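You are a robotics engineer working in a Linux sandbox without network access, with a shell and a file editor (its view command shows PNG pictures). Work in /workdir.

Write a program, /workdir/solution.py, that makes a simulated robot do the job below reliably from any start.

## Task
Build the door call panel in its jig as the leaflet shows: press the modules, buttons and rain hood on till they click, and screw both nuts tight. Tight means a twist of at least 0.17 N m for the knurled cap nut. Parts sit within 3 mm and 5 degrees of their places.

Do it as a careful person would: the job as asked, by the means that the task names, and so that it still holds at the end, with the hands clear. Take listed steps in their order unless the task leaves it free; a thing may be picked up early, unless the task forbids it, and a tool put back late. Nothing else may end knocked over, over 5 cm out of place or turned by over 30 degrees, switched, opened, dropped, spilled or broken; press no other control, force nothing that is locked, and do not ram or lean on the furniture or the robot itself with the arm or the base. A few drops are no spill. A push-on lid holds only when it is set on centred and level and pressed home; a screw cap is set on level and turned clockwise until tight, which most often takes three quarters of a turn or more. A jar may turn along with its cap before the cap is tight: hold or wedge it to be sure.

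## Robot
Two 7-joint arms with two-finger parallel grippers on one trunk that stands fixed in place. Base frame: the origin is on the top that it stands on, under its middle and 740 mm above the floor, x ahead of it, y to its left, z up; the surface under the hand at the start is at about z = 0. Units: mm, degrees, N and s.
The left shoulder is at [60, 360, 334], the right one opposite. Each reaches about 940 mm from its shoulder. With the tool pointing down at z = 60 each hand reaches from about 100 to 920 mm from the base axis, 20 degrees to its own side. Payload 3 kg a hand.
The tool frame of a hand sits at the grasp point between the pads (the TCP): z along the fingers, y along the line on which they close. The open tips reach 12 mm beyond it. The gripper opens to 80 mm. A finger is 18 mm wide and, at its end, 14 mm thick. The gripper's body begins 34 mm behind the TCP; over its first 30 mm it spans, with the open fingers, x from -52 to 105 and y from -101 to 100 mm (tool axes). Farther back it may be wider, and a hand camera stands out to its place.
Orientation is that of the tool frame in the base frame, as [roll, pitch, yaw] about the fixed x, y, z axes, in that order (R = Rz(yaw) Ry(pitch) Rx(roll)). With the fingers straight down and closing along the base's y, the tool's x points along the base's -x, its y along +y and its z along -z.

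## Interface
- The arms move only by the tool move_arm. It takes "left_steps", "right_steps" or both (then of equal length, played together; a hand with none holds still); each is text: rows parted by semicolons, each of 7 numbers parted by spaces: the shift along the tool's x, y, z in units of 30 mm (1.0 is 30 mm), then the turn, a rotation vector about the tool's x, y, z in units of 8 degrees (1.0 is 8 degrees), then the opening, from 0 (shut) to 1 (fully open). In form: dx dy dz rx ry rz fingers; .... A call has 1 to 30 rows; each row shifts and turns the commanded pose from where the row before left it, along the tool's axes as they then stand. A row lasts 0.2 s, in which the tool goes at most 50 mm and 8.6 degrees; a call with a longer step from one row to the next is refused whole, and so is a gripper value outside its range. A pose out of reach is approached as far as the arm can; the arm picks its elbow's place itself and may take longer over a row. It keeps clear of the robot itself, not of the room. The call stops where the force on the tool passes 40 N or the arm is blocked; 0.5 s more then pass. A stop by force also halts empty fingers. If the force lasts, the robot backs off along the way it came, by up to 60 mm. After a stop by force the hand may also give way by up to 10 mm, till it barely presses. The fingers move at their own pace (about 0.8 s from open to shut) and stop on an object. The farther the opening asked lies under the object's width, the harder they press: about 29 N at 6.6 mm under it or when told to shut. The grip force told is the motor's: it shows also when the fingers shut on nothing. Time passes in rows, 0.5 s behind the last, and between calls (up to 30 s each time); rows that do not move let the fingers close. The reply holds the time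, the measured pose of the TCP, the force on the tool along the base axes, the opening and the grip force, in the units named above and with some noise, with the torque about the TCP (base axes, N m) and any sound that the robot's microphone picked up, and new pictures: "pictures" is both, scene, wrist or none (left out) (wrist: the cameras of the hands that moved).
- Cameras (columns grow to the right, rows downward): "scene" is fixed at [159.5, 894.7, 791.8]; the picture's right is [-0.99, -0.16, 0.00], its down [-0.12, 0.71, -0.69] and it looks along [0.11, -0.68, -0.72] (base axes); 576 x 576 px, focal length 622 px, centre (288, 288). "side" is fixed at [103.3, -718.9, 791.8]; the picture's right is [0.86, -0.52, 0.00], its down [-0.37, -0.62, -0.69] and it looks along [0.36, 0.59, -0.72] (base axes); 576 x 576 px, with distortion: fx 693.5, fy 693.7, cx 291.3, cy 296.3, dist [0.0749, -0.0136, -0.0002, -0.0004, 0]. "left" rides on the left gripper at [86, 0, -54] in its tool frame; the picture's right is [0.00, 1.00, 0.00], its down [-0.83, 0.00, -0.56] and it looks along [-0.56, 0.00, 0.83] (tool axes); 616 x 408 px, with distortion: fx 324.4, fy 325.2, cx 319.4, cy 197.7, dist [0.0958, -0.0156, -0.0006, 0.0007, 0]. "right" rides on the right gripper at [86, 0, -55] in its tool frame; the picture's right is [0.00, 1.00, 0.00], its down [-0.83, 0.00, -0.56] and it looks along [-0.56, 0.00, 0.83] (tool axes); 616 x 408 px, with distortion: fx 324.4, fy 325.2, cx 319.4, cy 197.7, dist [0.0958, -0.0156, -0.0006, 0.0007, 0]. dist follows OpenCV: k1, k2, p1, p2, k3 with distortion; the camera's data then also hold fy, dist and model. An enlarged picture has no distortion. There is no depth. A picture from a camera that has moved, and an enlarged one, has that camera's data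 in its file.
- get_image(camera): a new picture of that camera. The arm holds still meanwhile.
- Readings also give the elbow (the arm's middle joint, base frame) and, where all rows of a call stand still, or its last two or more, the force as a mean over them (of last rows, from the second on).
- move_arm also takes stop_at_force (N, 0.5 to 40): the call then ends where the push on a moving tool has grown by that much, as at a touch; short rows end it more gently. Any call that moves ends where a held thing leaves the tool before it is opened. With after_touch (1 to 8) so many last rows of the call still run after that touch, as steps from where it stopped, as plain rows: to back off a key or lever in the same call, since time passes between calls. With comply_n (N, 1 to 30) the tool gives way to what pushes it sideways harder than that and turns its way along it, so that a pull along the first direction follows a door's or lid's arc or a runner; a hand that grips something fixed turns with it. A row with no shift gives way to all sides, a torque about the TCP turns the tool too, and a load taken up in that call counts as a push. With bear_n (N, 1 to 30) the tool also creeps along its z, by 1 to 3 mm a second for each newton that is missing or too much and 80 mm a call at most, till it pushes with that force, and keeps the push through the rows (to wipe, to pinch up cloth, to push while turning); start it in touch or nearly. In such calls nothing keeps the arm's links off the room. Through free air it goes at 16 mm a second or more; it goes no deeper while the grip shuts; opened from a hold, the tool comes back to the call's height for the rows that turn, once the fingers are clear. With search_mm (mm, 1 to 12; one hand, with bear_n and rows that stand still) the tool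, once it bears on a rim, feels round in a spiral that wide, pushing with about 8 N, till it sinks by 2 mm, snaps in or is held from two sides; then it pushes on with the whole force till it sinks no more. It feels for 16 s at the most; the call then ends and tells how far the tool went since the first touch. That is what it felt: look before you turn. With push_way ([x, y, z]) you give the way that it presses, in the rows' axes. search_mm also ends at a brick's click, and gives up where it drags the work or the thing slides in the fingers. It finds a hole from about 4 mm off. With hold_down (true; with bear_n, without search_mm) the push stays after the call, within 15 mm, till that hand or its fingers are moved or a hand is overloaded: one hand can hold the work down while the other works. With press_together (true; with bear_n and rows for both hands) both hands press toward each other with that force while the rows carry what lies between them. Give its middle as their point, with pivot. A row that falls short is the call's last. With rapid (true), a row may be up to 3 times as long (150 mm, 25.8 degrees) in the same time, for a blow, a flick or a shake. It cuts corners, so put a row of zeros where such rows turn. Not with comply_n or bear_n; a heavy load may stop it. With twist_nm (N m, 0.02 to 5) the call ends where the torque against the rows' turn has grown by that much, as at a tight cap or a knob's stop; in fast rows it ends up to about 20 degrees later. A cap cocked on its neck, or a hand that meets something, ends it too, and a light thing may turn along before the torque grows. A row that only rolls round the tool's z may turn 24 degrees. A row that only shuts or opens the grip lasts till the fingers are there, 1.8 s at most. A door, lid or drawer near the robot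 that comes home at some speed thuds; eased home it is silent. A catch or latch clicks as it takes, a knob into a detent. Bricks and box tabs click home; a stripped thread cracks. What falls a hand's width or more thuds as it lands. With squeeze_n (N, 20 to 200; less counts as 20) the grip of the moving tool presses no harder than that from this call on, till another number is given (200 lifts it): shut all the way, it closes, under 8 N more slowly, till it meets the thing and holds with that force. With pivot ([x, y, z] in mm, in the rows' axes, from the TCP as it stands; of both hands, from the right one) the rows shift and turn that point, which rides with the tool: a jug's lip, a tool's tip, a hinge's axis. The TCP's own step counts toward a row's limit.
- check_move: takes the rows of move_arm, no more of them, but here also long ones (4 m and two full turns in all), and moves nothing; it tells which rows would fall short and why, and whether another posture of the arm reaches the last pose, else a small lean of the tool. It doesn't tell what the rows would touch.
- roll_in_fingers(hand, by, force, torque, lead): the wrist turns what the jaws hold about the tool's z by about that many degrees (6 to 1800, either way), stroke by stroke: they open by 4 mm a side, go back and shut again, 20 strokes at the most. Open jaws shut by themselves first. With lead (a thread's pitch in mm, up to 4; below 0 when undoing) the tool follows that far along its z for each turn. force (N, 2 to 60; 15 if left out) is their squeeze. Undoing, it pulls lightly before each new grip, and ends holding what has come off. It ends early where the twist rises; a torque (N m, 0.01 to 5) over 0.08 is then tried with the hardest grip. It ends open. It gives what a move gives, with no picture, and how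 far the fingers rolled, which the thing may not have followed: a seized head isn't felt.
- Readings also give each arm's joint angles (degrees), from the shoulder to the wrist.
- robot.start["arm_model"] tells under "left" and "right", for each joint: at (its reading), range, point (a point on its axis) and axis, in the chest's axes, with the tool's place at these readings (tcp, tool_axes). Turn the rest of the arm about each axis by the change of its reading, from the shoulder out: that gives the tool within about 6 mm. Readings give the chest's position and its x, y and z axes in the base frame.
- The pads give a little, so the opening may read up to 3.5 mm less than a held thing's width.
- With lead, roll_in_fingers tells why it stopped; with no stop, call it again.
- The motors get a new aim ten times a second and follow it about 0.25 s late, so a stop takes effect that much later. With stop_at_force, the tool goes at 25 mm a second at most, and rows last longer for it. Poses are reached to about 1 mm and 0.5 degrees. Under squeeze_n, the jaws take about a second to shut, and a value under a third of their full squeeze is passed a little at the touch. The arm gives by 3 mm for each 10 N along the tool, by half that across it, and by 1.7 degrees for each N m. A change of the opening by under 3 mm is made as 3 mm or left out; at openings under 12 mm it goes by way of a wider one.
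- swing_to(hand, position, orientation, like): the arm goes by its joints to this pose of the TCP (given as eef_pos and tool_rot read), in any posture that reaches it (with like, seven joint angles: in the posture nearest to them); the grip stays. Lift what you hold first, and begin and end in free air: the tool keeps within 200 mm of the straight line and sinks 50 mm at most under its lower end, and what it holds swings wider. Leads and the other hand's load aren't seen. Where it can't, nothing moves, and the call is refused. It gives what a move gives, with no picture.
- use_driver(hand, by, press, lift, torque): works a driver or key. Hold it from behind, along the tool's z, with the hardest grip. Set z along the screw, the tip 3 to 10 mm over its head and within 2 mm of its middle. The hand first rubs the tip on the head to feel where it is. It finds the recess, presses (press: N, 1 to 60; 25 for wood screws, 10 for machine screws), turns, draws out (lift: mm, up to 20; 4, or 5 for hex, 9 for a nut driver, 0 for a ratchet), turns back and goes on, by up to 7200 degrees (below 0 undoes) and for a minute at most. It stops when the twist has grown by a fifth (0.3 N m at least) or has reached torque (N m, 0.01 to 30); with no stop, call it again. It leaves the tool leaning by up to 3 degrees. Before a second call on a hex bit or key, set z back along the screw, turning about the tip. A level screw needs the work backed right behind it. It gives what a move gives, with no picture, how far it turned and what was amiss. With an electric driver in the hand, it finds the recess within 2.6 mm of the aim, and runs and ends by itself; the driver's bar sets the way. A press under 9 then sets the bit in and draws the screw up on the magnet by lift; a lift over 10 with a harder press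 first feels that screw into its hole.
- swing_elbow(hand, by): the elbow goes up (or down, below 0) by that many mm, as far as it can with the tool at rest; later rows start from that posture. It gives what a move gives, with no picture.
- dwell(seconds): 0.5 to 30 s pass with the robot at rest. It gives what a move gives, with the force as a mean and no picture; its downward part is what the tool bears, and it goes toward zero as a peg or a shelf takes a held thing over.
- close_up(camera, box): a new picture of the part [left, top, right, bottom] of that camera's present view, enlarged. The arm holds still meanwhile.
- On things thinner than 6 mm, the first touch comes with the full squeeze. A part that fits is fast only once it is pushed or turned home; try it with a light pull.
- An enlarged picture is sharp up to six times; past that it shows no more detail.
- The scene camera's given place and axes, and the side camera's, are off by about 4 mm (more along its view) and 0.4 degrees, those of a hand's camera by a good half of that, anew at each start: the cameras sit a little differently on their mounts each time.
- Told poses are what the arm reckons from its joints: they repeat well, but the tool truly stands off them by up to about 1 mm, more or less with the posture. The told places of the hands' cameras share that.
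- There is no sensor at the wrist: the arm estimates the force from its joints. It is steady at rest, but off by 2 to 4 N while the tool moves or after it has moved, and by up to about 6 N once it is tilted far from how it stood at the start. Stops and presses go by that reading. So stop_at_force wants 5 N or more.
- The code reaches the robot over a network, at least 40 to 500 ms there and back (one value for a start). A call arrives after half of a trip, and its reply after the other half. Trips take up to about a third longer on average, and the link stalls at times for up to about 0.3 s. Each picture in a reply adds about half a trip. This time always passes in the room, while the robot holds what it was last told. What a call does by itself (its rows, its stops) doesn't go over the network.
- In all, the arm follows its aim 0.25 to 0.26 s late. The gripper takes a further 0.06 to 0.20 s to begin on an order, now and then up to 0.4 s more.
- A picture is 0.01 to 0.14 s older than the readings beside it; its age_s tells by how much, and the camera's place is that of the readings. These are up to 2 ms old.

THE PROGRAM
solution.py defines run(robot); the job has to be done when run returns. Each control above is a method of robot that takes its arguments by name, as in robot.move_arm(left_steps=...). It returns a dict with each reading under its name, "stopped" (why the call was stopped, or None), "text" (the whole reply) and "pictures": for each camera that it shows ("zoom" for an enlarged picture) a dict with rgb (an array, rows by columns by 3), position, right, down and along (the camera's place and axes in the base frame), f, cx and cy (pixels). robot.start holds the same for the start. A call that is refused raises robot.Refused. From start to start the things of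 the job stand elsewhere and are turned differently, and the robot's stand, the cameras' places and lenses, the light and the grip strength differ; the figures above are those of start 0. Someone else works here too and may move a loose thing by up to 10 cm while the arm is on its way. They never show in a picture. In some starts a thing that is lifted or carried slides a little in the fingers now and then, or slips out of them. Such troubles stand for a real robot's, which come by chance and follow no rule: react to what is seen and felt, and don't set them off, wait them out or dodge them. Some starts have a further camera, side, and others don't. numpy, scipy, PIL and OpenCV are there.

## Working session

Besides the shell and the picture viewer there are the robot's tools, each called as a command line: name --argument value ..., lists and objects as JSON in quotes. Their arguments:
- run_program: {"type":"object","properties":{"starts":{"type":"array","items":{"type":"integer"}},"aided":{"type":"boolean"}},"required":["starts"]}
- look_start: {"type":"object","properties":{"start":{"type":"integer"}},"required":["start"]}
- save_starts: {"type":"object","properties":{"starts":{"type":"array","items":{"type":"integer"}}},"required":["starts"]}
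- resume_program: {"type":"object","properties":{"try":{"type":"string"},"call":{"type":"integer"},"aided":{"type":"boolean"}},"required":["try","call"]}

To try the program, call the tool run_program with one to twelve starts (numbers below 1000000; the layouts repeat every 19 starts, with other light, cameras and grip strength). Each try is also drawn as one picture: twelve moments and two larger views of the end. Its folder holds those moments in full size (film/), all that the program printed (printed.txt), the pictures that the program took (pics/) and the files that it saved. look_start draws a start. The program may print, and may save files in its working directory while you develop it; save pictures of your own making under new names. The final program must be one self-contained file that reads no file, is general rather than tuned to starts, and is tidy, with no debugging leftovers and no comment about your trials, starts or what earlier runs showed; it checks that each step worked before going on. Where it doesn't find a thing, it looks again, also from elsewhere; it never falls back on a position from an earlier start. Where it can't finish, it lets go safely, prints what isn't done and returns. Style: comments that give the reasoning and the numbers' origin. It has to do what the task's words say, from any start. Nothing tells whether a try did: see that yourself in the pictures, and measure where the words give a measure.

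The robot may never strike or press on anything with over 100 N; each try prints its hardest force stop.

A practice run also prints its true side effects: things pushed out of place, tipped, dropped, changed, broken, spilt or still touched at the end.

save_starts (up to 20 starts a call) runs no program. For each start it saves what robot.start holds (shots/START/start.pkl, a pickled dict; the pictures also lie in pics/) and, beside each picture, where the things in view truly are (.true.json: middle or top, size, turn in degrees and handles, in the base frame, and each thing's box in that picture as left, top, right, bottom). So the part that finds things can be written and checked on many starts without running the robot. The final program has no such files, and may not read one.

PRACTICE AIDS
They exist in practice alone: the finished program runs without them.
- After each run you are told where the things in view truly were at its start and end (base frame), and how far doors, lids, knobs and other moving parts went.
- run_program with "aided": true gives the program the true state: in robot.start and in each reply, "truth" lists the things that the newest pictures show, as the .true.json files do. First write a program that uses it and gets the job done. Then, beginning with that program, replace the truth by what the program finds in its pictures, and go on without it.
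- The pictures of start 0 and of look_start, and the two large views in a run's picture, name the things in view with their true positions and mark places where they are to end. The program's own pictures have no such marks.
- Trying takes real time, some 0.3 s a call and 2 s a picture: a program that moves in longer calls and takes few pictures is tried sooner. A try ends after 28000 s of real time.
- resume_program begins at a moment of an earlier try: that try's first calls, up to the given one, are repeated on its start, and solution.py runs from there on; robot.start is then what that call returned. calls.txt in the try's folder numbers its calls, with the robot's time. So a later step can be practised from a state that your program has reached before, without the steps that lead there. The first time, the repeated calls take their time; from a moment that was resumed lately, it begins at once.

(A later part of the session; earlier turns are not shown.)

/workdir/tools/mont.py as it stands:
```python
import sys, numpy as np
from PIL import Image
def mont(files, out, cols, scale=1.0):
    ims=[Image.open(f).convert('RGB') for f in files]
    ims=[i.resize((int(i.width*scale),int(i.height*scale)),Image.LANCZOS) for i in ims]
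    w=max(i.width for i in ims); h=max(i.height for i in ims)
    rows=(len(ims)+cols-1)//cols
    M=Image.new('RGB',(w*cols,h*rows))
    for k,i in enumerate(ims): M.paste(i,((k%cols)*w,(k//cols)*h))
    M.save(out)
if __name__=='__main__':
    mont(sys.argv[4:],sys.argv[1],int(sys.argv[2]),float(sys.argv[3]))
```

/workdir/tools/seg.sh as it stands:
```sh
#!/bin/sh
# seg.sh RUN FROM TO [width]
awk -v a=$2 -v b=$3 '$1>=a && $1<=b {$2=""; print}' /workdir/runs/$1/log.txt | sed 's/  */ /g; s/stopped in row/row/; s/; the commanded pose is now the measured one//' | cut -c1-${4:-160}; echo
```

```bash
cd /workdir && grep -h -o "heard:[a-z ,;]*" runs/*/log.txt | sed 's/ stopped.*//' | sort | uniq -c; grep "heard:.*pop" runs/*/log.txt | cut -c1-160; ls runs/048_start4044/film; for d in runs/048*; do echo $d; a=$(grep "PLAN hood" $d/log.txt | head -1 | awk '{print $1}'); tools/seg.sh $(basename $d) $a 9999 140 | grep "PLAN\|press\|rock\|heard\|CHECK"; done
```

```text
      1 heard: pop
    348 heard: snap
      4 heard: thud
runs/048_start4044/log.txt:1436 2456.7     rise r z 121.1 F [0.3, 0.1, -0.1] M [-0.05, 0.0, -0.19] o 64.0 0.1  heard: pop
00_0s.png
01_50s.png
02_136s.png
03_219s.png
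04_343s.png
05_665s.png
06_818s.png
07_1119s.png
08_1382s.png
09_1710s.png
10_2338s.png
11_2481s.png
runs/048_start4029
1017 CHECK nut miss 1.3 [-1.06 -0.03 0.07 -0.70 -0.24 -0.67]
1017 PLAN hood cpu 89 right cost 1.1 w 55 lean -15/-15 G -3.9 0.0 27.2 180.0 15.0 0.0 -> seat
1062 press r z 64.3 F [-2.3, 0.1, 0.7] M [0.11, -0.12, -0.08] o 55.0 26.2 STOP heard: snap
runs/048_start4034
890 CHECK nut miss 1.5 [-1.33 0.14 0.20 -0.06 0.42 0.97]
890 PLAN hood cpu 59 right cost 1.2 w 55 lean 0/0 G -6.8 0.0 27.0 180.0 0.0 0.0 -> seat
932 press r z 64.6 F [2.0, 0.2, 1.4] M [0.01, 0.08, 0.11] o 54.4 40.0 STOP heard: snap
runs/048_start4037
1095 CHECK nut miss 0.9 [-0.62 -0.51 -0.19 0.23 0.11 -0.09]
1095 PLAN hood cpu 145 right cost 1.3 w 55 lean 0/0 G -6.8 0.0 27.0 180.0 0.0 180.0 -> seat
1137 press r z 63.9 F [0.3, 4.3, 1.2] M [-0.19, 0.05, -0.12] o 54.9 35.5 STOP heard: snap
runs/048_start4039
1335 CHECK nut miss 0.9 [-0.46 0.02 -0.57 -0.77 -0.40 -0.35]
1335 PLAN hood cpu 203 right cost 6.9 w 3 lean -15/-15 G -26.0 12.4 38.8 180.0 15.0 90.0 -> seat
1372 CHECK hood miss 1.8 [-0.32 0.38 1.63 0.10 -0.16 -0.18]
1372 PLAN hood cpu 210 right cost 5.6 w 56 lean -20/-20 G 2.0 -5.8 46.5 -165.5 14.5 135.7 -> seat
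1383 rock r z 73.5 F [-5.0, -12.6, 29.7] M [0.33, 0.73, -0.62] o 64.4 2.6 heard: snap
runs/048_start4040
1040 CHECK nut miss 1.6 [-0.77 -0.63 0.17 2.74 0.69 0.34]
1040 PLAN hood cpu 83 right cost 4.6 w 3 lean -15/-15 G -26.0 12.4 38.8 180.0 15.0 90.0 -> seat
1094 CHECK hood miss 1.9 [-0.77 0.28 1.32 0.03 -0.53 -0.29]
1094 PLAN hood cpu 91 right cost 4.5 w 35 lean 4/4 G 4.3 5.2 51.5 -176.0 0.0 24.0 -> seat
1103 press r z 79.4 F [-4.4, -11.4, 24.6] M [0.2, -0.4, 0.28] o 43.2 0.1 heard: snap
runs/048_start4041
1146 CHECK nut miss 1.1 [-0.52 0.61 -0.23 -0.73 -0.79 0.00]
1146 PLAN hood cpu 146 right cost 6.5 w 3 lean -30/-30 G -26.0 10.1 39.9 180.0 30.0 90.0 -> seat
1195 CHECK hood miss 1.3 [-0.52 0.01 1.08 0.06 -0.04 0.02]
1195 PLAN hood cpu 154 right cost 8.7 w 42 lean -17/-17 G 5.6 8.4 47.5 -170.7 14.8 38.4 -> seat
1206 press r z 75.9 F [-2.1, -8.9, 27.3] M [0.45, 0.09, 0.15] o 50.1 0.6 heard: snap
runs/048_start4042
1096 CHECK nut miss 0.8 [-0.44 -0.51 -0.06 -1.13 1.09 -0.63]
1096 PLAN hood cpu 97 left cost 8.2 w 55 lean -15/-15 G -3.9 0.0 27.2 180.0 15.0 0.0 -> 390.0 -100.0 0.0 0.0 0.0 0.0
1132 PLAN hood cpu 100 right cost 5.5 w 3 lean -15/-15 G -2.6 26.0 38.8 180.0 15.0 0.0 -> seat
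1184 CHECK hood miss 2.1 [-0.77 -0.41 1.57 0.18 0.43 0.22]
1184 PLAN hood cpu 108 right cost 5.6 w 56 lean -20/-20 G 2.0 -5.8 46.5 -165.5 14.5 135.7 -> seat
1195 rock r z 67.9 F [-2.6, -2.0, 1.1] M [0.06, 0.03, -0.25] o 63.6 0.0 STOP row 8 (right hand): the force on the tool passed its limit at 4
1198 CHECK hood miss 3.6 [-2.04 0.64 2.29 0.02 -0.05 0.88]
1198 PLAN hood cpu 109 right cost 5.8 w 56 lean 20/20 G 2.0 -5.8 46.5 165.5 -14.5 -44.3 -> seat
1206 press r z 74.5 F [-2.6, -9.5, 20.4] M [0.11, 0.0, -0.39] o 64.9 4.1 heard: snap
runs/048_start4043
1258 CHECK nut miss 0.8 [-0.46 -0.13 -0.10 -0.73 -0.99 0.58]
1258 PLAN hood cpu 164 left cost 8.6 w 55 lean 0/0 G -6.8 0.0 27.0 180.0 0.0 180.0 -> 350.0 120.0 0.0 0.0 0.0 0.0
1290 PLAN hood cpu 188 right cost 6.5 w 3 lean -30/-30 G -26.0 10.1 39.9 180.0 30.0 90.0 -> seat
1340 CHECK hood miss 1.5 [0.14 0.15 1.24 0.23 -0.27 -0.34]
1340 PLAN hood cpu 196 right cost 8.6 w 42 lean -31/-31 G 5.8 10.2 45.2 -169.6 29.6 41.2 -> seat
1350 press r z 72.5 F [0.8, -5.7, 25.3] M [0.21, 0.36, -0.23] o 51.2 4.0 heard: snap
runs/048_start4044
1394 CHECK nut miss 0.8 [-0.34 -0.62 -0.14 0.26 1.11 -0.00]
1394 PLAN hood cpu 131 right cost 5.6 w 3 lean -15/-15 G -2.6 26.0 38.8 180.0 15.0 0.0 -> seat
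1425 CHECK hood miss 2.1 [-1.06 0.29 1.34 0.29 0.75 -0.13]
1425 PLAN hood cpu 139 right cost 5.6 w 56 lean -20/-20 G 2.0 -5.8 46.5 -165.5 14.5 135.7 -> seat
1435 press r z 70.0 F [-7.5, -4.7, 18.7] M [-0.56, -0.53, -0.36] o 64.4 0.9 heard: snap
1436 rise r z 121.1 F [0.3, 0.1, -0.1] M [-0.05, 0.0, -0.19] o 64.0 0.1 heard: pop
runs/048_start4046
866 CHECK nut miss 1.3 [-1.09 -0.03 0.26 -0.52 0.94 -0.69]
866 PLAN hood cpu 80 left cost 5.5 w 55 lean -30/-30 G 0.8 0.0 29.5 180.0 30.0 0.0 -> seat
904 press l z 66.9 F [-0.2, -0.5, -0.9] M [0.0, 0.12, 0.2] o 54.4 30.7 STOP heard: snap
runs/048_start4060
1355 CHECK nut miss 1.0 [-0.91 -0.07 0.41 -0.39 -0.02 0.08]
1355 PLAN hood cpu 181 right cost 6.4 w 3 lean -30/-30 G -26.0 10.1 39.9 180.0 30.0 90.0 -> seat
1401 CHECK hood miss 1.3 [-0.36 -0.54 1.03 -0.27 -0.01 0.23]
1401 PLAN hood cpu 190 right cost 8.6 w 42 lean -17/-17 G 5.6 8.4 47.5 -170.7 14.8 38.4 -> seat
1412 press r z 75.6 F [1.7, -9.1, 29.4] M [0.24, 0.04, -0.01] o 50.5 1.8 heard: snap
runs/048_start4062
1488 CHECK nut miss 1.0 [-0.96 -0.18 0.18 -0.62 0.69 0.32]
1488 PLAN hood cpu 240 left cost 8.7 w 55 lean 0/0 G -6.8 0.0 27.0 180.0 0.0 180.0 -> 350.0 120.0 0.0 0.0 0.0 0.0
1520 PLAN hood cpu 263 right cost 6.6 w 3 lean -30/-30 G -26.0 10.1 39.9 180.0 30.0 90.0 -> seat
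1570 CHECK hood miss 1.2 [-0.00 -0.12 1.11 0.03 -0.17 -0.31]
1570 PLAN hood cpu 271 right cost 8.7 w 42 lean -17/-17 G 5.6 8.4 47.5 -170.7 14.8 38.4 -> seat
1581 press r z 75.8 F [0.0, -9.3, 24.9] M [0.48, 0.09, 0.12] o 50.2 0.8 heard: snap
```

```bash
cd /workdir && for d in runs/048*; do grep -B1 "is not where it was" $d/log.txt | grep "fit reach" | cut -c1-110 | sed "s/^/${d: -4} /"; done; tools/seg.sh 048_start4039 370 520 150 | grep -v " touch \| rise "
```

```text
4029  200  351.2   fit reach camera sup 0.05 by [-1.56 1.59 0.01 -0.00 0.00 -1.33] 119.7 -20.5 0.3 0.0 0.0 -148.6
4037  570  980.5   fit reach blue sup 0.56 by [-0.75 0.10 0.42 -0.00 0.01 0.23] 540.1 -133.7 9.4 0.4 90.0 -149.4
4039  208  361.5   fit reach nut sup 0.01 by [-3.71 -0.19 -0.09 0.00 -0.00 -0.10] 312.9 94.8 -0.1 0.0 -0.0 -11.6
4039  492  907.1   fit reach speaker sup 0.38 by [-2.11 -0.99 0.86 -1.14 2.94 1.42] 254.7 313.2 23.1 -0.1 7.2 -90.2
4042  215  302.1   fit reach camera sup 0.00 by [0.80 0.13 0.01 -0.00 0.00 0.57] 470.5 47.3 0.8 -0.0 0.0 -65.9
4044  617 1038.5   fit reach yellow sup 0.01 by [0.53 0.58 -0.03 0.00 0.00 2.01] 270.6 -21.1 0.2 0.0 0.0 91.9
372 fit view_seat panel sup 0.73 by [0.13 -0.19 0.83 0.01 -0.01 0.01] 256.3 250.6 10.8 0.0 0.0 -89.9
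377 fit reach speaker sup 0.75 by [2.29 0.60 1.02 -0.01 0.01 -0.13] 432.3 -119.4 1.0 0.0 0.0 29.9
381 grip r z 24.3 F [0.2, 1.6, 3.0] M [-0.32, -0.23, 0.25] o 29.2 35.9
389 fit view_load speaker sup 0.74 by [0.25 -0.02 -0.43 -0.02 -0.60 -0.02]
392 lower 3.44
394 fit view_load speaker sup 0.52 by [-0.30 -0.00 -0.25 0.00 1.14 -0.00]
394 fit view_load speaker sup 0.58 by [8.90 0.00 1.66 0.00 14.02 -0.00]
394 fit view_load speaker sup 0.52 by [2.21 -0.00 4.63 0.06 1.81 -0.01]
394 fit view_load speaker sup 0.54 by [3.19 -0.02 -4.45 0.07 0.50 -0.06]
394 fit view_load speaker sup 0.59 by [2.31 0.02 -1.87 -0.05 3.49 0.05]
394 fit view_load speaker sup 0.55 by [-4.04 -0.00 1.99 -0.01 0.28 -0.00]
394 fit view_load speaker sup 0.60 by [1.53 0.00 1.32 -0.02 14.13 0.01]
394 fit view_load speaker sup 0.60 by [-2.76 0.06 3.96 -0.07 6.82 0.14]
394 fit view_load speaker sup 0.57 by [-4.29 -0.01 -4.85 0.02 0.30 -0.02]
394 fit view_load speaker sup 0.55 by [1.53 0.00 -5.40 -0.01 14.93 0.00]
394 fit view_load speaker sup 0.65 by [-2.23 -0.00 -2.86 0.08 8.64 0.02]
394 HIGH speaker mean [0.41 -1.57 -0.44] max 7.5
395 insert r z 47.5 F [-1.2, 0.5, 3.2] M [-0.12, -0.18, -0.01] o 29.2 35.5 STOP the right tool went since the first touch: [-1.0, -3.7, -2.5] row 4 (r
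397 fit view_load speaker sup 0.50 by [0.30 -0.24 -0.04 -0.25 1.07 -0.21]
397 fit view_load speaker sup 0.56 by [3.86 -0.02 2.42 -0.09 1.63 -0.05]
397 fit view_load speaker sup 0.51 by [3.70 0.01 -0.59 -0.09 -1.29 0.01]
397 fit view_load speaker sup 0.62 by [3.75 0.06 4.19 0.11 -0.78 0.21]
397 fit view_load speaker sup 0.66 by [0.10 0.05 -1.98 -0.04 4.70 0.11]
397 fit view_load speaker sup 0.75 by [2.22 -0.02 -1.87 0.04 0.82 -0.05]
397 fit view_load speaker sup 0.53 by [-0.54 0.08 0.67 -0.12 4.71 0.24]
397 fit view_load speaker sup 0.57 by [-2.09 0.01 -0.88 -0.13 2.10 0.03]
397 fit view_load speaker sup 0.56 by [-0.91 0.04 2.27 -0.04 2.44 0.09]
397 fit view_load speaker sup 0.60 by [-1.61 0.05 -4.30 0.04 2.87 0.17]
397 HIGH speaker mean [-0.52 -5.82 -5.74] max 7.2
400 fit view_load speaker sup 0.31 by [-0.03 0.00 -0.06 -0.04 2.96 0.02]
400 fit view_load speaker sup 0.66 by [2.78 0.03 1.67 -0.12 -10.65 0.06]
400 fit view_load speaker sup 0.48 by [0.96 -0.00 -0.85 -0.19 -12.71 0.04]
400 fit view_load speaker sup 0.61 by [1.53 0.00 -2.24 -0.18 -6.29 0.03]
400 fit view_load speaker sup 0.59 by [-2.45 0.01 1.16 -0.13 -5.76 0.02]
400 fit view_load speaker sup 0.60 by [-6.25 0.00 -2.43 -0.18 -6.30 0.02]
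403 lower 4.95
405 fit view_load speaker sup 0.33 by [-0.17 -0.18 -1.45 -0.15 3.38 -0.20]
405 fit view_load speaker sup 0.49 by [4.31 -0.08 1.35 0.14 5.98 -0.17]
405 fit view_load speaker sup 0.59 by [-1.46 -0.01 2.79 0.04 2.14 -0.04]
405 fit view_load speaker sup 0.67 by [3.76 -0.02 2.69 0.06 5.57 -0.07]
405 fit view_load speaker sup 0.53 by [-0.98 -0.09 -1.98 0.23 9.55 -0.18]
405 fit view_load speaker sup 0.58 by [-2.09 0.02 -3.79 0.05 1.99 0.03]
405 fit view_load speaker sup 0.62 by [1.88 -0.01 -3.52 0.02 -2.49 -0.03]
405 fit view_load speaker sup 0.60 by [-2.97 -0.03 -0.38 0.05 3.14 -0.06]
405 fit view_load speaker sup 0.54 by [-1.47 -0.01 -1.78 -0.02 1.77 -0.02]
405 fit view_load speaker sup 0.60 by [-2.14 -0.04 1.34 0.15 1.12 -0.06]
405 fit view_load speaker sup 0.53 by [-1.82 0.04 -8.61 -0.13 2.02 0.09]
405 fit view_load speaker sup 0.69 by [-2.65 -0.04 -5.14 0.02 7.19 -0.10]
405 HIGH speaker mean [0.78 -3.68 2.78] max 10.3
406 insert r z 51.0 F [-2.7, -0.9, 9.0] M [-1.24, -0.21, -0.09] o 29.4 36.0 the right tool went since the first touch: [-2.1, -2.2, -2.9]
408 fit view_load speaker sup 0.70 by [0.22 -0.04 -1.77 0.03 6.63 -0.07]
408 HIGH speaker mean [-1.74 -6.28 -0.53] max 10.4
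411 fit view_load speaker sup 0.45 by [0.25 0.01 0.07 -0.07 0.59 0.07]
411 fit view_load speaker sup 0.64 by [4.34 -0.01 3.83 -0.16 -4.02 0.07]
411 fit view_load speaker sup 0.57 by [2.10 -0.05 -1.15 -0.16 -14.11 -0.06]
411 fit view_load speaker sup 0.63 by [4.12 -0.01 -2.96 -0.14 -3.96 0.07]
411 fit view_load speaker sup 0.50 by [-0.99 0.07 3.23 -0.03 -9.11 0.27]
411 fit view_load speaker sup 0.57 by [-1.00 -0.02 1.17 -0.10 -4.50 -0.01]
411 fit view_load speaker sup 0.48 by [-2.66 0.01 -1.49 -0.20 -7.10 0.10]
411 fit view_load speaker sup 0.64 by [-4.38 0.00 -2.91 -0.14 -5.07 0.08]
414 lower 25.72
416 fit view_load speaker sup 0.56 by [0.91 -0.07 -0.59 0.19 1.95 -0.19]
416 fit view_load speaker sup 0.65 by [2.54 -0.03 0.62 0.04 -6.54 -0.09]
416 fit view_load speaker sup 0.74 by [4.82 -0.02 -2.95 0.15 -5.34 -0.02]
416 fit view_load speaker sup 0.57 by [-0.10 0.04 4.81 0.14 -11.77 0.07]
416 fit view_load speaker sup 0.61 by [-0.55 -0.11 -3.32 -0.14 -6.19 -0.22]
416 fit view_load speaker sup 0.72 by [5.94 -0.01 -8.62 0.05 0.08 -0.05]
416 fit view_load speaker sup 0.58 by [-0.30 0.01 -2.00 0.09 -11.73 0.03]
416 fit view_load speaker sup 0.57 by [-2.08 0.05 1.08 0.16 2.15 0.10]
416 fit view_load speaker sup 0.71 by [-2.66 -0.04 -3.07 0.16 -4.54 -0.06]
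416 fit view_load speaker sup 0.58 by [-2.29 0.03 -5.73 0.11 2.21 0.06]
416 fit view_load speaker sup 0.71 by [-1.07 -0.02 -8.62 0.06 2.17 -0.06]
416 HIGH speaker mean [0.97 -1.60 31.89] max 38.9
417 TROUBLE the speaker does not go onto its seat
426 fit view_load speaker sup 0.76 by [0.16 0.00 -0.67 -0.15 -1.10 0.04]
429 lower -0.29
431 PLAN speaker cpu 82 right cost 4.9 w 30 lean -30/-30 G 6.8 0.0 23.5 180.0 30.0 0.0 -> seat
438 fit view_seat panel sup 0.72 by [-0.04 -2.23 0.81 0.02 -0.01 -0.16] 256.2 248.4 10.8 0.0 0.0 -90.1
443 fit reach speaker sup 0.77 by [-0.68 0.16 0.30 -0.00 0.02 0.12] 431.6 -119.2 1.3 0.0 0.0 30.0
447 grip r z 24.2 F [0.2, 2.1, 2.7] M [-0.23, 0.01, 0.04] o 29.2 35.7
455 fit view_load speaker sup 0.72 by [0.31 -0.03 -0.29 -0.02 0.00 -0.01]
458 lower 0.96
460 fit view_load speaker sup 0.54 by [-0.01 0.09 0.06 0.35 0.57 0.05]
460 fit view_load speaker sup 0.51 by [2.51 0.03 0.99 -0.12 0.27 0.06]
460 fit view_load speaker sup 0.59 by [8.73 -0.05 1.57 0.18 13.53 -0.14]
460 fit view_load speaker sup 0.61 by [2.04 -0.01 3.91 0.02 -2.14 -0.02]
460 fit view_load speaker sup 0.53 by [2.90 0.01 -5.42 -0.03 2.53 0.01]
460 fit view_load speaker sup 0.46 by [2.96 -0.13 -1.75 0.51 14.18 -0.30]
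460 fit view_load speaker sup 0.64 by [2.30 -0.02 -2.48 0.05 0.85 -0.04]
460 fit view_load speaker sup 0.54 by [-3.69 -0.09 1.84 0.25 0.52 -0.20]
460 fit view_load speaker sup 0.56 by [1.41 -0.03 1.21 0.07 13.52 -0.08]
460 fit view_load speaker sup 0.58 by [-3.08 -0.01 3.38 -0.04 2.64 -0.02]
460 fit view_load speaker sup 0.54 by [-4.12 -0.10 -4.87 0.25 0.54 -0.23]
460 fit view_load speaker sup 0.60 by [1.39 -0.07 -5.54 0.22 14.27 -0.17]
460 fit view_load speaker sup 0.64 by [-2.73 -0.03 -3.23 0.11 5.13 -0.05]
460 down speaker mean [-0.14 0.35 -1.63] max 3.4
461 insert r z 47.4 F [-0.8, 7.0, 8.4] M [-0.19, -0.29, -0.03] o 29.2 36.0 the right tool went since the first touch: [-0.2, -1.9, 0.0]
463 fit view_load speaker sup 0.52 by [0.26 0.00 -0.22 -0.02 0.23 0.01]
463 fit view_load speaker sup 0.70 by [4.08 -0.03 4.15 0.12 0.48 -0.08]
463 fit view_load speaker sup 0.52 by [-0.12 -0.01 -1.63 -0.04 4.39 -0.01]
463 fit view_load speaker sup 0.67 by [0.64 0.05 -0.70 0.21 2.45 0.07]
463 fit view_load speaker sup 0.54 by [-1.43 0.03 1.10 -0.12 2.95 0.06]
463 fit view_load speaker sup 0.50 by [-1.82 -0.02 -1.17 0.02 2.02 -0.04]
463 fit view_load speaker sup 0.69 by [-1.09 -0.07 2.66 0.07 3.32 -0.16]
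463 fit view_load speaker sup 0.75 by [-2.01 -0.04 -3.71 0.11 4.35 -0.08]
463 HIGH speaker mean [0.36 -4.96 -5.39] max 6.5
466 fit view_load speaker sup 0.39 by [0.62 0.01 2.57 -0.05 -4.71 0.07]
466 fit view_load speaker sup 0.69 by [1.90 0.03 1.92 -0.07 -7.46 0.12]
466 fit view_load speaker sup 0.47 by [0.15 0.02 -0.37 -0.04 -9.49 0.10]
466 fit view_load speaker sup 0.60 by [0.91 0.00 -2.08 -0.11 -2.73 0.06]
466 fit view_load speaker sup 0.64 by [-4.87 0.03 1.74 -0.06 -5.19 0.11]
466 fit view_load speaker sup 0.62 by [-4.41 0.03 -5.18 -0.06 -3.93 0.12]
469 lower 4.87
471 fit view_load speaker sup 0.49 by [0.14 -0.08 -1.32 -0.11 2.17 -0.08]
471 fit view_load speaker sup 0.54 by [4.49 -0.09 1.36 0.33 6.71 -0.22]
471 fit view_load speaker sup 0.56 by [-1.73 -0.06 3.09 -0.06 2.59 -0.21]
471 fit view_load speaker sup 0.72 by [3.72 -0.04 2.89 0.14 6.34 -0.14]
471 fit view_load speaker sup 0.62 by [-1.23 -0.09 -1.64 0.38 10.19 -0.21]
471 fit view_load speaker sup 0.60 by [-2.46 -0.04 -3.42 0.01 2.41 -0.15]
471 fit view_load speaker sup 0.71 by [2.46 -0.04 -3.38 0.09 5.40 -0.14]
471 fit view_load speaker sup 0.52 by [-2.93 -0.09 0.46 0.16 -0.49 -0.21]
471 fit view_load speaker sup 0.60 by [-1.37 -0.05 -1.54 0.13 1.76 -0.13]
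471 fit view_load speaker sup 0.67 by [-2.26 -0.13 1.56 0.17 1.65 -0.33]
471 fit view_load speaker sup 0.61 by [3.79 -0.05 5.23 0.19 -2.55 -0.16]
471 fit view_load speaker sup 0.54 by [-0.83 -0.03 -8.21 0.05 4.48 -0.07]
471 fit view_load speaker sup 0.70 by [-2.14 -0.05 -5.27 0.10 8.41 -0.21]
471 HIGH speaker mean [-1.08 -4.78 2.65] max 10.0
472 insert r z 46.5 F [-1.4, 0.2, 9.9] M [-0.27, -0.29, -0.16] o 29.3 36.4 the right tool went since the first touch: [-1.3, -1.1, -7.0]
474 fit view_load speaker sup 0.56 by [-0.14 -0.11 -0.32 0.02 0.84 -0.14]
474 fit view_load speaker sup 0.71 by [-0.11 -0.18 3.93 -0.06 -0.30 -0.39]
474 fit view_load speaker sup 0.76 by [0.22 -0.11 1.95 0.27 -2.38 -0.26]
474 fit view_load speaker sup 0.66 by [-0.62 -0.22 3.59 -0.29 9.89 -0.40]
474 fit view_load speaker sup 0.78 by [-1.65 -0.11 -2.00 0.21 2.71 -0.28]
474 fit view_load speaker sup 0.78 by [-1.29 -0.07 -3.12 0.31 2.44 -0.18]
474 fit view_load speaker sup 0.74 by [-1.24 -0.07 -1.35 0.37 0.46 -0.23]
474 fit view_load speaker sup 0.58 by [-0.98 -0.02 -0.06 0.11 3.17 -0.06]
474 fit view_load speaker sup 0.59 by [-1.68 -0.11 -1.17 0.26 -0.18 -0.28]
474 fit view_load speaker sup 0.64 by [-1.99 -0.08 1.50 0.36 -0.71 -0.24]
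474 fit view_load speaker sup 0.78 by [0.60 -0.12 2.83 0.08 -0.85 -0.25]
474 fit view_load speaker sup 0.92 by [-0.24 -0.15 2.44 0.07 -1.25 -0.37]
474 fit view_load speaker sup 0.79 by [0.58 -0.17 3.25 0.14 2.31 -0.34]
474 down speaker mean [-2.63 -1.52 -10.99] max -8.2
475 press r z 46.3 F [-2.0, 0.6, 5.7] M [-0.24, -0.27, -0.16] o 29.3 35.8 STOP
479 fit view_seat panel sup 0.61 by [-0.26 1.77 0.68 0.01 -0.00 0.08] 256.0 250.1 10.7 0.0 0.0 -90.0
479 fit check_seat speaker sup 0.50 by [-0.29 0.43 -0.78 4.26 -1.10 -1.60] 255.6 311.1 22.2 1.0 4.3 -91.5
479 fit check_seat speaker sup 0.51 by [-1.41 -1.27 0.22 2.98 -0.85 -1.62] 254.5 309.4 28.2 0.8 3.0 -91.6
479 CHECK speaker miss 2.9 [-0.43 -0.29 -0.78 1.10 4.26 -1.60]
479 TROUBLE the speaker is not home yet
479 PLAN speaker cpu 86 right cost 13.4 w 30 lean 19/19 G 3.1 0.0 23.5 180.0 -15.0 180.0 -> seat
492 fit reach speaker sup 0.38 by [-2.11 -0.99 0.86 -1.14 2.94 1.42] 254.7 313.2 23.1 -0.1 7.2 -90.2
492 TROUBLE the speaker is not where it was
516 identify 49 0.71 nut 345.6 8.5 -0.1 -0.0 0.0 54.8 | 0.28 yellow
```

```bash
cd /workdir && tools/seg.sh 048_start4042 330 440 150 | grep -v " touch \| rise "
```

```text
340 fit view_seat panel sup 0.74 by [-0.35 0.03 0.29 -0.01 -0.01 0.17] 256.9 249.7 10.3 0.0 -0.0 -89.6
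345 fit reach speaker sup 0.76 by [1.01 -1.33 1.11 0.00 0.01 -0.07] 471.0 -241.3 1.1 0.0 0.0 -0.1
349 grip r z 24.9 F [-0.1, -0.4, 0.7] M [0.1, 0.09, -0.09] o 29.2 34.6
357 fit view_load speaker sup 0.75 by [1.09 -0.08 1.14 0.06 2.22 -0.12]
360 lower 0.85
362 fit view_load speaker sup 0.54 by [0.02 0.07 -0.15 -0.02 0.42 0.11]
362 fit view_load speaker sup 0.66 by [3.10 0.00 0.97 -0.03 1.10 0.01]
362 fit view_load speaker sup 0.48 by [9.23 0.05 1.35 -0.16 13.53 0.14]
362 fit view_load speaker sup 0.77 by [1.90 -0.01 3.71 0.00 -2.27 -0.03]
362 fit view_load speaker sup 0.73 by [0.19 0.01 -2.94 0.01 4.63 0.03]
362 fit view_load speaker sup 0.53 by [2.75 0.01 -1.39 -0.03 14.12 0.02]
362 fit view_load speaker sup 0.76 by [2.07 0.01 -2.84 -0.05 -0.05 0.04]
362 fit view_load speaker sup 0.63 by [-2.50 -0.00 0.63 -0.02 4.58 -0.01]
362 fit view_load speaker sup 0.52 by [2.33 0.02 0.76 -0.09 13.89 0.06]
362 fit view_load speaker sup 0.65 by [-3.30 -0.02 2.82 -0.01 1.52 -0.06]
362 fit view_load speaker sup 0.52 by [-3.87 0.02 -5.20 -0.09 0.49 0.06]
362 fit view_load speaker sup 0.49 by [1.87 0.01 -5.90 -0.06 13.78 0.04]
362 fit view_load speaker sup 0.68 by [-3.25 -0.02 -3.77 -0.03 3.33 -0.06]
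362 down speaker mean [-0.03 -1.74 -0.79] max 3.2
363 insert r z 47.9 F [-1.0, -1.4, -0.6] M [0.4, -0.27, -0.05] o 29.2 34.8 STOP the right tool went since the first touch: [-1.4, 0.0, 0.4] row 4 (rig
365 fit view_load speaker sup 0.73 by [0.17 0.05 -0.09 -0.04 0.16 0.10]
365 down speaker mean [-1.24 -1.90 -1.11] max 3.0
368 fit view_load speaker sup 0.66 by [-1.50 -0.31 2.81 -0.26 -2.42 -0.34]
371 lower 4.40
373 fit view_load speaker sup 0.70 by [0.27 -0.11 -1.80 -0.09 3.86 -0.11]
373 HIGH speaker mean [-0.49 -0.44 5.43] max 6.9
374 insert r z 52.6 F [-1.6, -1.9, 6.7] M [-0.43, -0.04, -0.14] o 29.2 35.5 the right tool went since the first touch: [-1.1, -4.7, -0.5]
376 fit view_load speaker sup 0.69 by [0.15 -0.15 -0.50 0.02 0.77 -0.22]
376 HIGH speaker mean [-1.50 -5.51 4.65] max 6.7
379 fit view_load speaker sup 0.66 by [-0.07 0.06 2.50 0.08 -1.84 0.08]
382 lower 12.16
384 fit view_load speaker sup 0.52 by [0.05 -0.26 -0.27 -0.28 -0.07 -0.25]
384 fit view_load speaker sup 0.60 by [2.88 -0.02 -0.61 0.04 -3.29 -0.05]
384 fit view_load speaker sup 0.59 by [6.45 0.00 -2.73 0.01 2.77 0.03]
384 fit view_load speaker sup 0.51 by [2.34 -0.06 1.44 -0.01 -7.42 -0.14]
384 fit view_load speaker sup 0.64 by [3.81 0.01 -5.20 0.06 -1.04 0.04]
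384 fit view_load speaker sup 0.59 by [2.24 -0.02 -2.74 0.08 -6.19 -0.05]
384 fit view_load speaker sup 0.59 by [-2.68 -0.02 -0.60 -0.09 -3.01 -0.06]
384 fit view_load speaker sup 0.68 by [-0.77 -0.01 -1.94 0.02 1.18 0.03]
384 fit view_load speaker sup 0.61 by [-1.13 -0.10 2.00 -0.01 -0.74 -0.24]
384 fit view_load speaker sup 0.69 by [-1.74 0.02 -9.04 -0.08 -1.03 0.08]
384 fit view_load speaker sup 0.55 by [-1.93 -0.09 -4.41 -0.10 -1.18 -0.23]
384 HIGH speaker mean [0.86 -1.51 16.84] max 22.3
385 TROUBLE the speaker does not go onto its seat
393 fit view_load speaker sup 0.74 by [1.13 -0.05 1.24 -0.09 1.91 -0.03]
396 lower -0.78
398 PLAN speaker cpu 34 right cost 4.8 w 30 lean -30/-30 G 6.8 0.0 23.5 180.0 30.0 0.0 -> seat
406 fit view_seat panel sup 0.77 by [-0.17 -1.70 0.11 0.00 -0.01 -0.23] 256.7 248.0 10.1 0.0 0.0 -89.9
411 fit reach speaker sup 0.77 by [0.79 0.52 -0.10 -0.00 0.00 -0.65] 471.8 -240.8 1.0 0.0 0.0 -0.7
415 grip r z 24.6 F [-0.6, 0.4, -1.3] M [0.09, 0.12, -0.07] o 29.2 34.7
423 fit view_load speaker sup 0.75 by [0.32 -0.15 1.29 0.01 1.64 -0.20]
426 lower 0.73
428 fit view_load speaker sup 0.71 by [0.30 -0.11 -0.97 -0.09 3.38 -0.14]
428 down speaker mean [0.64 0.18 1.35] max 2.5
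429 press r z 46.2 F [-5.1, -6.9, 24.2] M [0.44, 0.02, -0.07] o 29.2 34.9 heard: snap
431 PLAN red cpu 36 right cost 5.4 w 30 lean 45/-30 G -9.0 0.0 17.7 180.0 45.0 180.0 -> 450.0 -20.0 0.0 0.0 0.0 -120.0
440 fit reach red sup 0.65 by [1.53 0.84 0.30 0.01 0.00 -0.12] 427.7 -13.1 9.5 47.9 90.0 139.0
```

```bash
cd /workdir/runs && python3 ../tools/mont.py /tmp/m.png 2 1 048_start4039/o0389_view_load_speaker.jpg 048_start4039/o0460_view_load_speaker.jpg 048_start4042/o0362_view_load_speaker.jpg 048_start4042/o0428_view_load_speaker.jpg
```

```text
(no output)
```

View /tmp/m.png

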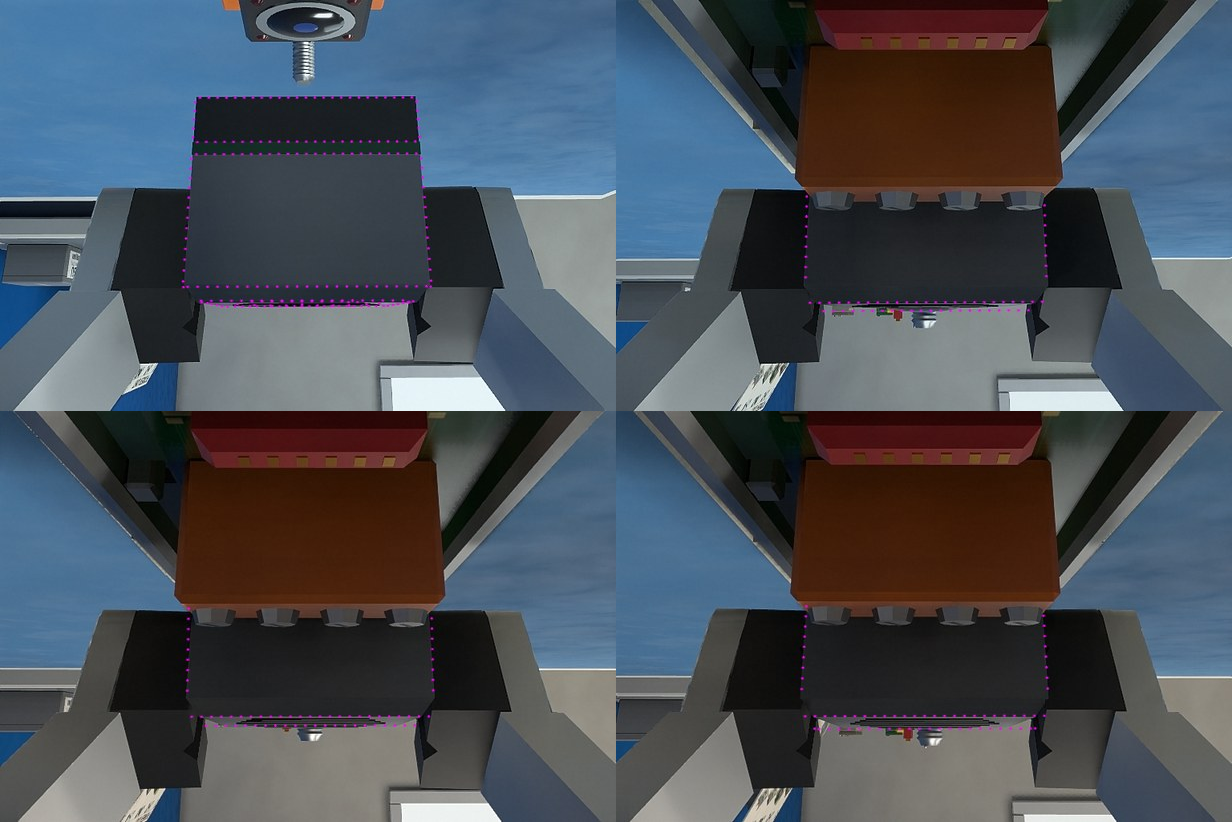

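```bash
cd /workdir && tools/seg.sh 048_start4044 244 350 150 | grep -v " touch \| rise \|view_seat\|check_seat"; for d in runs/048* runs/046*; do awk -v n=${d: -4} '/PLAN/{k=$4; g=$0; sub(/.* w /,"w ",g); sub(/ ->.*/,"",g)} k=="camera" && / press /{s=$0; gsub(/ +/," ",s); sub(/.* press /,"",s); sub(/M \[.*\] o/,"o",s); print n, g, "|", substr(s,1,70)}' $d/log.txt; done
```

```text
244 lower -0.24
246 PLAN camera cpu 26 right cost 5.6 w 30 lean 15/15 G -0.0 -17.1 26.9 180.0 -15.0 90.0 -> seat
259 fit reach camera sup 0.81 by [-1.25 0.44 -0.08 0.00 -0.00 0.32] 256.3 7.2 0.8 -0.0 -0.0 -180.0
263 grip r z 28.1 F [-1.2, -0.7, 1.0] M [0.05, -0.19, -0.06] o 28.8 35.5
271 fit view_load camera sup 0.77 by [-0.91 0.11 0.65 0.02 -3.34 0.09]
274 lower 1.64
276 fit view_load camera sup 0.77 by [0.01 0.02 -0.04 0.01 0.08 -0.03]
276 down camera mean [0.29 0.16 1.64] max 1.7
281 CHECK camera miss 1.8 [-0.36 0.27 1.70 -0.29 0.11 0.55]
281 TROUBLE the camera is not home yet
281 PLAN camera cpu 28 right cost 9.0 w 30 lean -15/-15 G -0.0 -17.1 26.9 -180.0 15.0 -90.0 -> seat
287 fit reach camera sup 0.77 by [0.10 -0.77 0.42 -0.05 0.29 0.21] 257.9 349.4 24.2 0.2 0.2 90.8
291 grip r z 51.3 F [-1.8, 1.7, 0.5] M [-0.16, -0.29, -0.08] o 29.2 34.8
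296 CHECK camera miss 2.4 [-0.31 0.99 1.84 -0.42 -0.13 0.81]
296 TROUBLE the camera is not home yet
296 PLAN camera cpu 29 left cost 8.8 w 30 lean -30/-30 G -0.0 -19.0 22.1 -180.0 30.0 -90.0 -> seat
319 fit reach camera sup 0.67 by [-0.27 -0.55 0.04 -0.28 -0.18 -0.14] 258.4 349.3 24.4 0.1 -0.0 90.7
323 grip l z 46.6 F [0.1, -0.2, 1.9] M [-0.19, -0.02, 0.32] o 29.2 34.6
324 press l z 46.5 F [-1.3, -1.3, 6.1] M [0.17, -0.05, 0.08] o 29.2 35.4 STOP
328 CHECK camera miss 2.3 [-0.20 0.92 1.84 -0.22 0.09 1.02]
328 TROUBLE the camera is not home yet
328 PLAN camera cpu 30 left cost 9.1 w 30 lean 30/30 G -0.0 -19.0 22.1 180.0 -30.0 90.0 -> seat
333 fit reach camera sup 0.88 by [-0.17 0.27 -0.07 -2.25 0.12 0.04] 257.7 349.1 24.0 -2.0 0.0 91.2
337 grip l z 46.8 F [-1.6, -0.9, 2.0] M [0.06, -0.24, -0.03] o 29.2 34.7
338 press l z 45.2 F [-1.7, -0.3, 5.7] M [0.14, -0.14, 0.03] o 29.2 35.4 STOP heard: snap
340 PLAN speaker cpu 39 left cost 6.1 w 30 lean 0/0 G -0.0 0.0 17.5 180.0 0.0 0.0 -> 470.0 -200.0 0.0 0.0 0.0 0.0
347 fit reach speaker sup 0.80 by [-0.51 -1.39 0.66 0.01 -0.00 -0.07] 196.4 -205.7 0.8 0.0 -0.0 83.6

4029 w 30 lean -15/-15 G -2.6 0.0 21.6 180.0 15.0 180.0 | r z 44.4 F [-2.4, 0.4, 4.0] o 29.5 25.4 STOP heard: snap
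4034 w 30 lean -15/-15 G 2.6 0.0 21.6 180.0 15.0 0.0 | r z 43.7 F [0.8, -0.9, 2.4] o 29.1 40.6 STOP heard: snap
4037 w 30 lean -15/-15 G 2.6 0.0 21.6 180.0 15.0 0.0 | r z 43.7 F [0.9, 0.1, -0.1] o 29.1 36.2 STOP heard: snap
4039 w 30 lean -15/-15 G 0.0 17.1 26.9 180.0 15.0 90.0 | r z 50.8 F [0.9, 1.1, 5.8] o 29.2 35.2 STOP
4039 w 30 lean 0/0 G -0.0 -13.0 25.5 180.0 0.0 90.0 | r z 48.5 F [0.3, -0.1, 4.1] o 29.2 36.0 STOP heard: snap
4040 w 30 lean -15/-15 G 2.6 0.0 21.6 180.0 15.0 0.0 | r z 44.5 F [-1.0, -0.8, -1.2] o 29.4 25.8 STOP heard: snap
4041 w 30 lean -15/-15 G -0.0 -17.1 26.9 -180.0 15.0 -90.0 | r z 49.2 F [0.8, -1.4, -0.3] o 28.9 43.4 STOP heard: snap
4042 w 30 lean -15/-15 G -0.0 -17.1 26.9 -180.0 15.0 -90.0 | r z 49.8 F [0.0, -0.4, -0.2] o 29.2 35.6 STOP
4042 w 30 lean 0/0 G 0.0 13.0 25.5 180.0 0.0 -90.0 | r z 48.0 F [0.1, -1.7, 0.2] o 29.2 35.4 STOP heard: snap
4043 w 30 lean 30/30 G -0.0 -19.0 22.1 180.0 -30.0 90.0 | r z 44.7 F [0.1, -2.7, 1.8] o 29.2 32.3 STOP heard: snap
4044 w 30 lean -30/-30 G -0.0 -19.0 22.1 -180.0 30.0 -90.0 | l z 46.5 F [-1.3, -1.3, 6.1] o 29.2 35.4 STOP
4044 w 30 lean 30/30 G -0.0 -19.0 22.1 180.0 -30.0 90.0 | l z 45.2 F [-1.7, -0.3, 5.7] o 29.2 35.4 STOP heard: snap
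4046 w 30 lean 0/0 G -0.0 0.0 21.5 180.0 0.0 0.0 | r z 43.7 F [-1.1, -1.4, 2.7] o 29.4 29.7 STOP heard: snap
4060 w 30 lean 30/30 G 0.0 19.0 22.1 -180.0 -30.0 -90.0 | r z 43.8 F [2.0, 0.2, 2.7] o 29.0 39.2 STOP heard: snap
4062 w 30 lean -15/-15 G -0.0 -17.1 26.9 -180.0 15.0 -90.0 | r z 51.0 F [0.9, -0.9, 1.1] o 28.9 42.1 STOP
4062 w 30 lean 30/30 G -0.0 -19.0 22.1 180.0 -30.0 90.0 | r z 45.7 F [0.7, -1.0, 0.6] o 28.9 42.1 STOP heard: snap
4009 w 30 lean 0/0 G -0.0 0.0 21.5 180.0 0.0 180.0 | r z 45.7 F [-3.3, -5.8, 4.2] o 29.5 30.6 STOP
4011 w 30 lean 30/30 G -6.8 0.0 23.5 180.0 -30.0 0.0 | r z 45.7 F [2.5, -2.7, 2.3] o 29.2 39.1 STOP heard: snap
4012 w 30 lean 0/0 G -0.0 0.0 21.5 180.0 0.0 0.0 | r z 45.3 F [1.6, 2.6, -2.0] o 29.2 39.7 STOP heard: snap
4013 w 30 lean 15/15 G -0.0 -17.1 26.9 180.0 -15.0 90.0 | r z 50.8 F [-0.2, -1.4, 2.5] o 29.1 33.9 STOP
4013 w 30 lean -15/-15 G -0.0 -17.1 26.9 -180.0 15.0 -90.0 | r z 50.2 F [-0.3, -1.1, 4.4] o 29.1 33.8 STOP
4013 w 30 lean 30/30 G -0.0 -19.0 22.1 180.0 -30.0 90.0 | l z 44.5 F [-0.8, -0.3, 2.5] o 29.1 34.4 STOP heard: snap
4014 w 30 lean -15/-15 G -0.0 -17.1 26.9 -180.0 15.0 -90.0 | r z 48.9 F [-1.8, -9.2, 26.0] o 29.0 43.5 heard: snap
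4016 w 30 lean -30/-30 G -6.8 0.0 23.5 180.0 30.0 180.0 | r z 46.3 F [-1.0, -0.3, 1.2] o 29.2 36.2 STOP heard: snap
4017 w 30 lean -15/-15 G 0.0 17.1 26.9 180.0 15.0 90.0 | r z 52.0 F [-1.0, 0.5, 3.2] o 29.1 36.0 STOP
4017 w 30 lean 30/30 G 0.0 19.0 22.1 -180.0 -30.0 -90.0 | l z 44.7 F [1.7, -0.4, -0.3] o 29.1 36.1 STOP heard: snap
4018 w 30 lean -15/-15 G -2.6 0.0 21.6 180.0 15.0 180.0 | r z 43.7 F [-0.1, 0.5, 2.5] o 29.3 31.4 STOP
4019 w 30 lean -15/-15 G 2.6 0.0 21.6 180.0 15.0 0.0 | r z 44.1 F [1.8, -1.4, 1.4] o 29.2 32.7 STOP heard: snap
4022 w 30 lean 30/30 G 0.0 19.0 22.1 -180.0 -30.0 -90.0 | r z 45.0 F [0.6, -1.3, 2.3] o 29.0 44.0 STOP heard: snap
4024 w 30 lean 30/30 G 0.0 19.0 22.1 -180.0 -30.0 -90.0 | r z 45.3 F [1.7, -2.0, -0.9] o 29.2 35.3 STOP heard: snap
4026 w 30 lean -15/-15 G 0.0 17.1 26.9 180.0 15.0 90.0 | r z 48.4 F [-3.6, -11.0, 26.2] o 29.0 39.3 heard: snap
```

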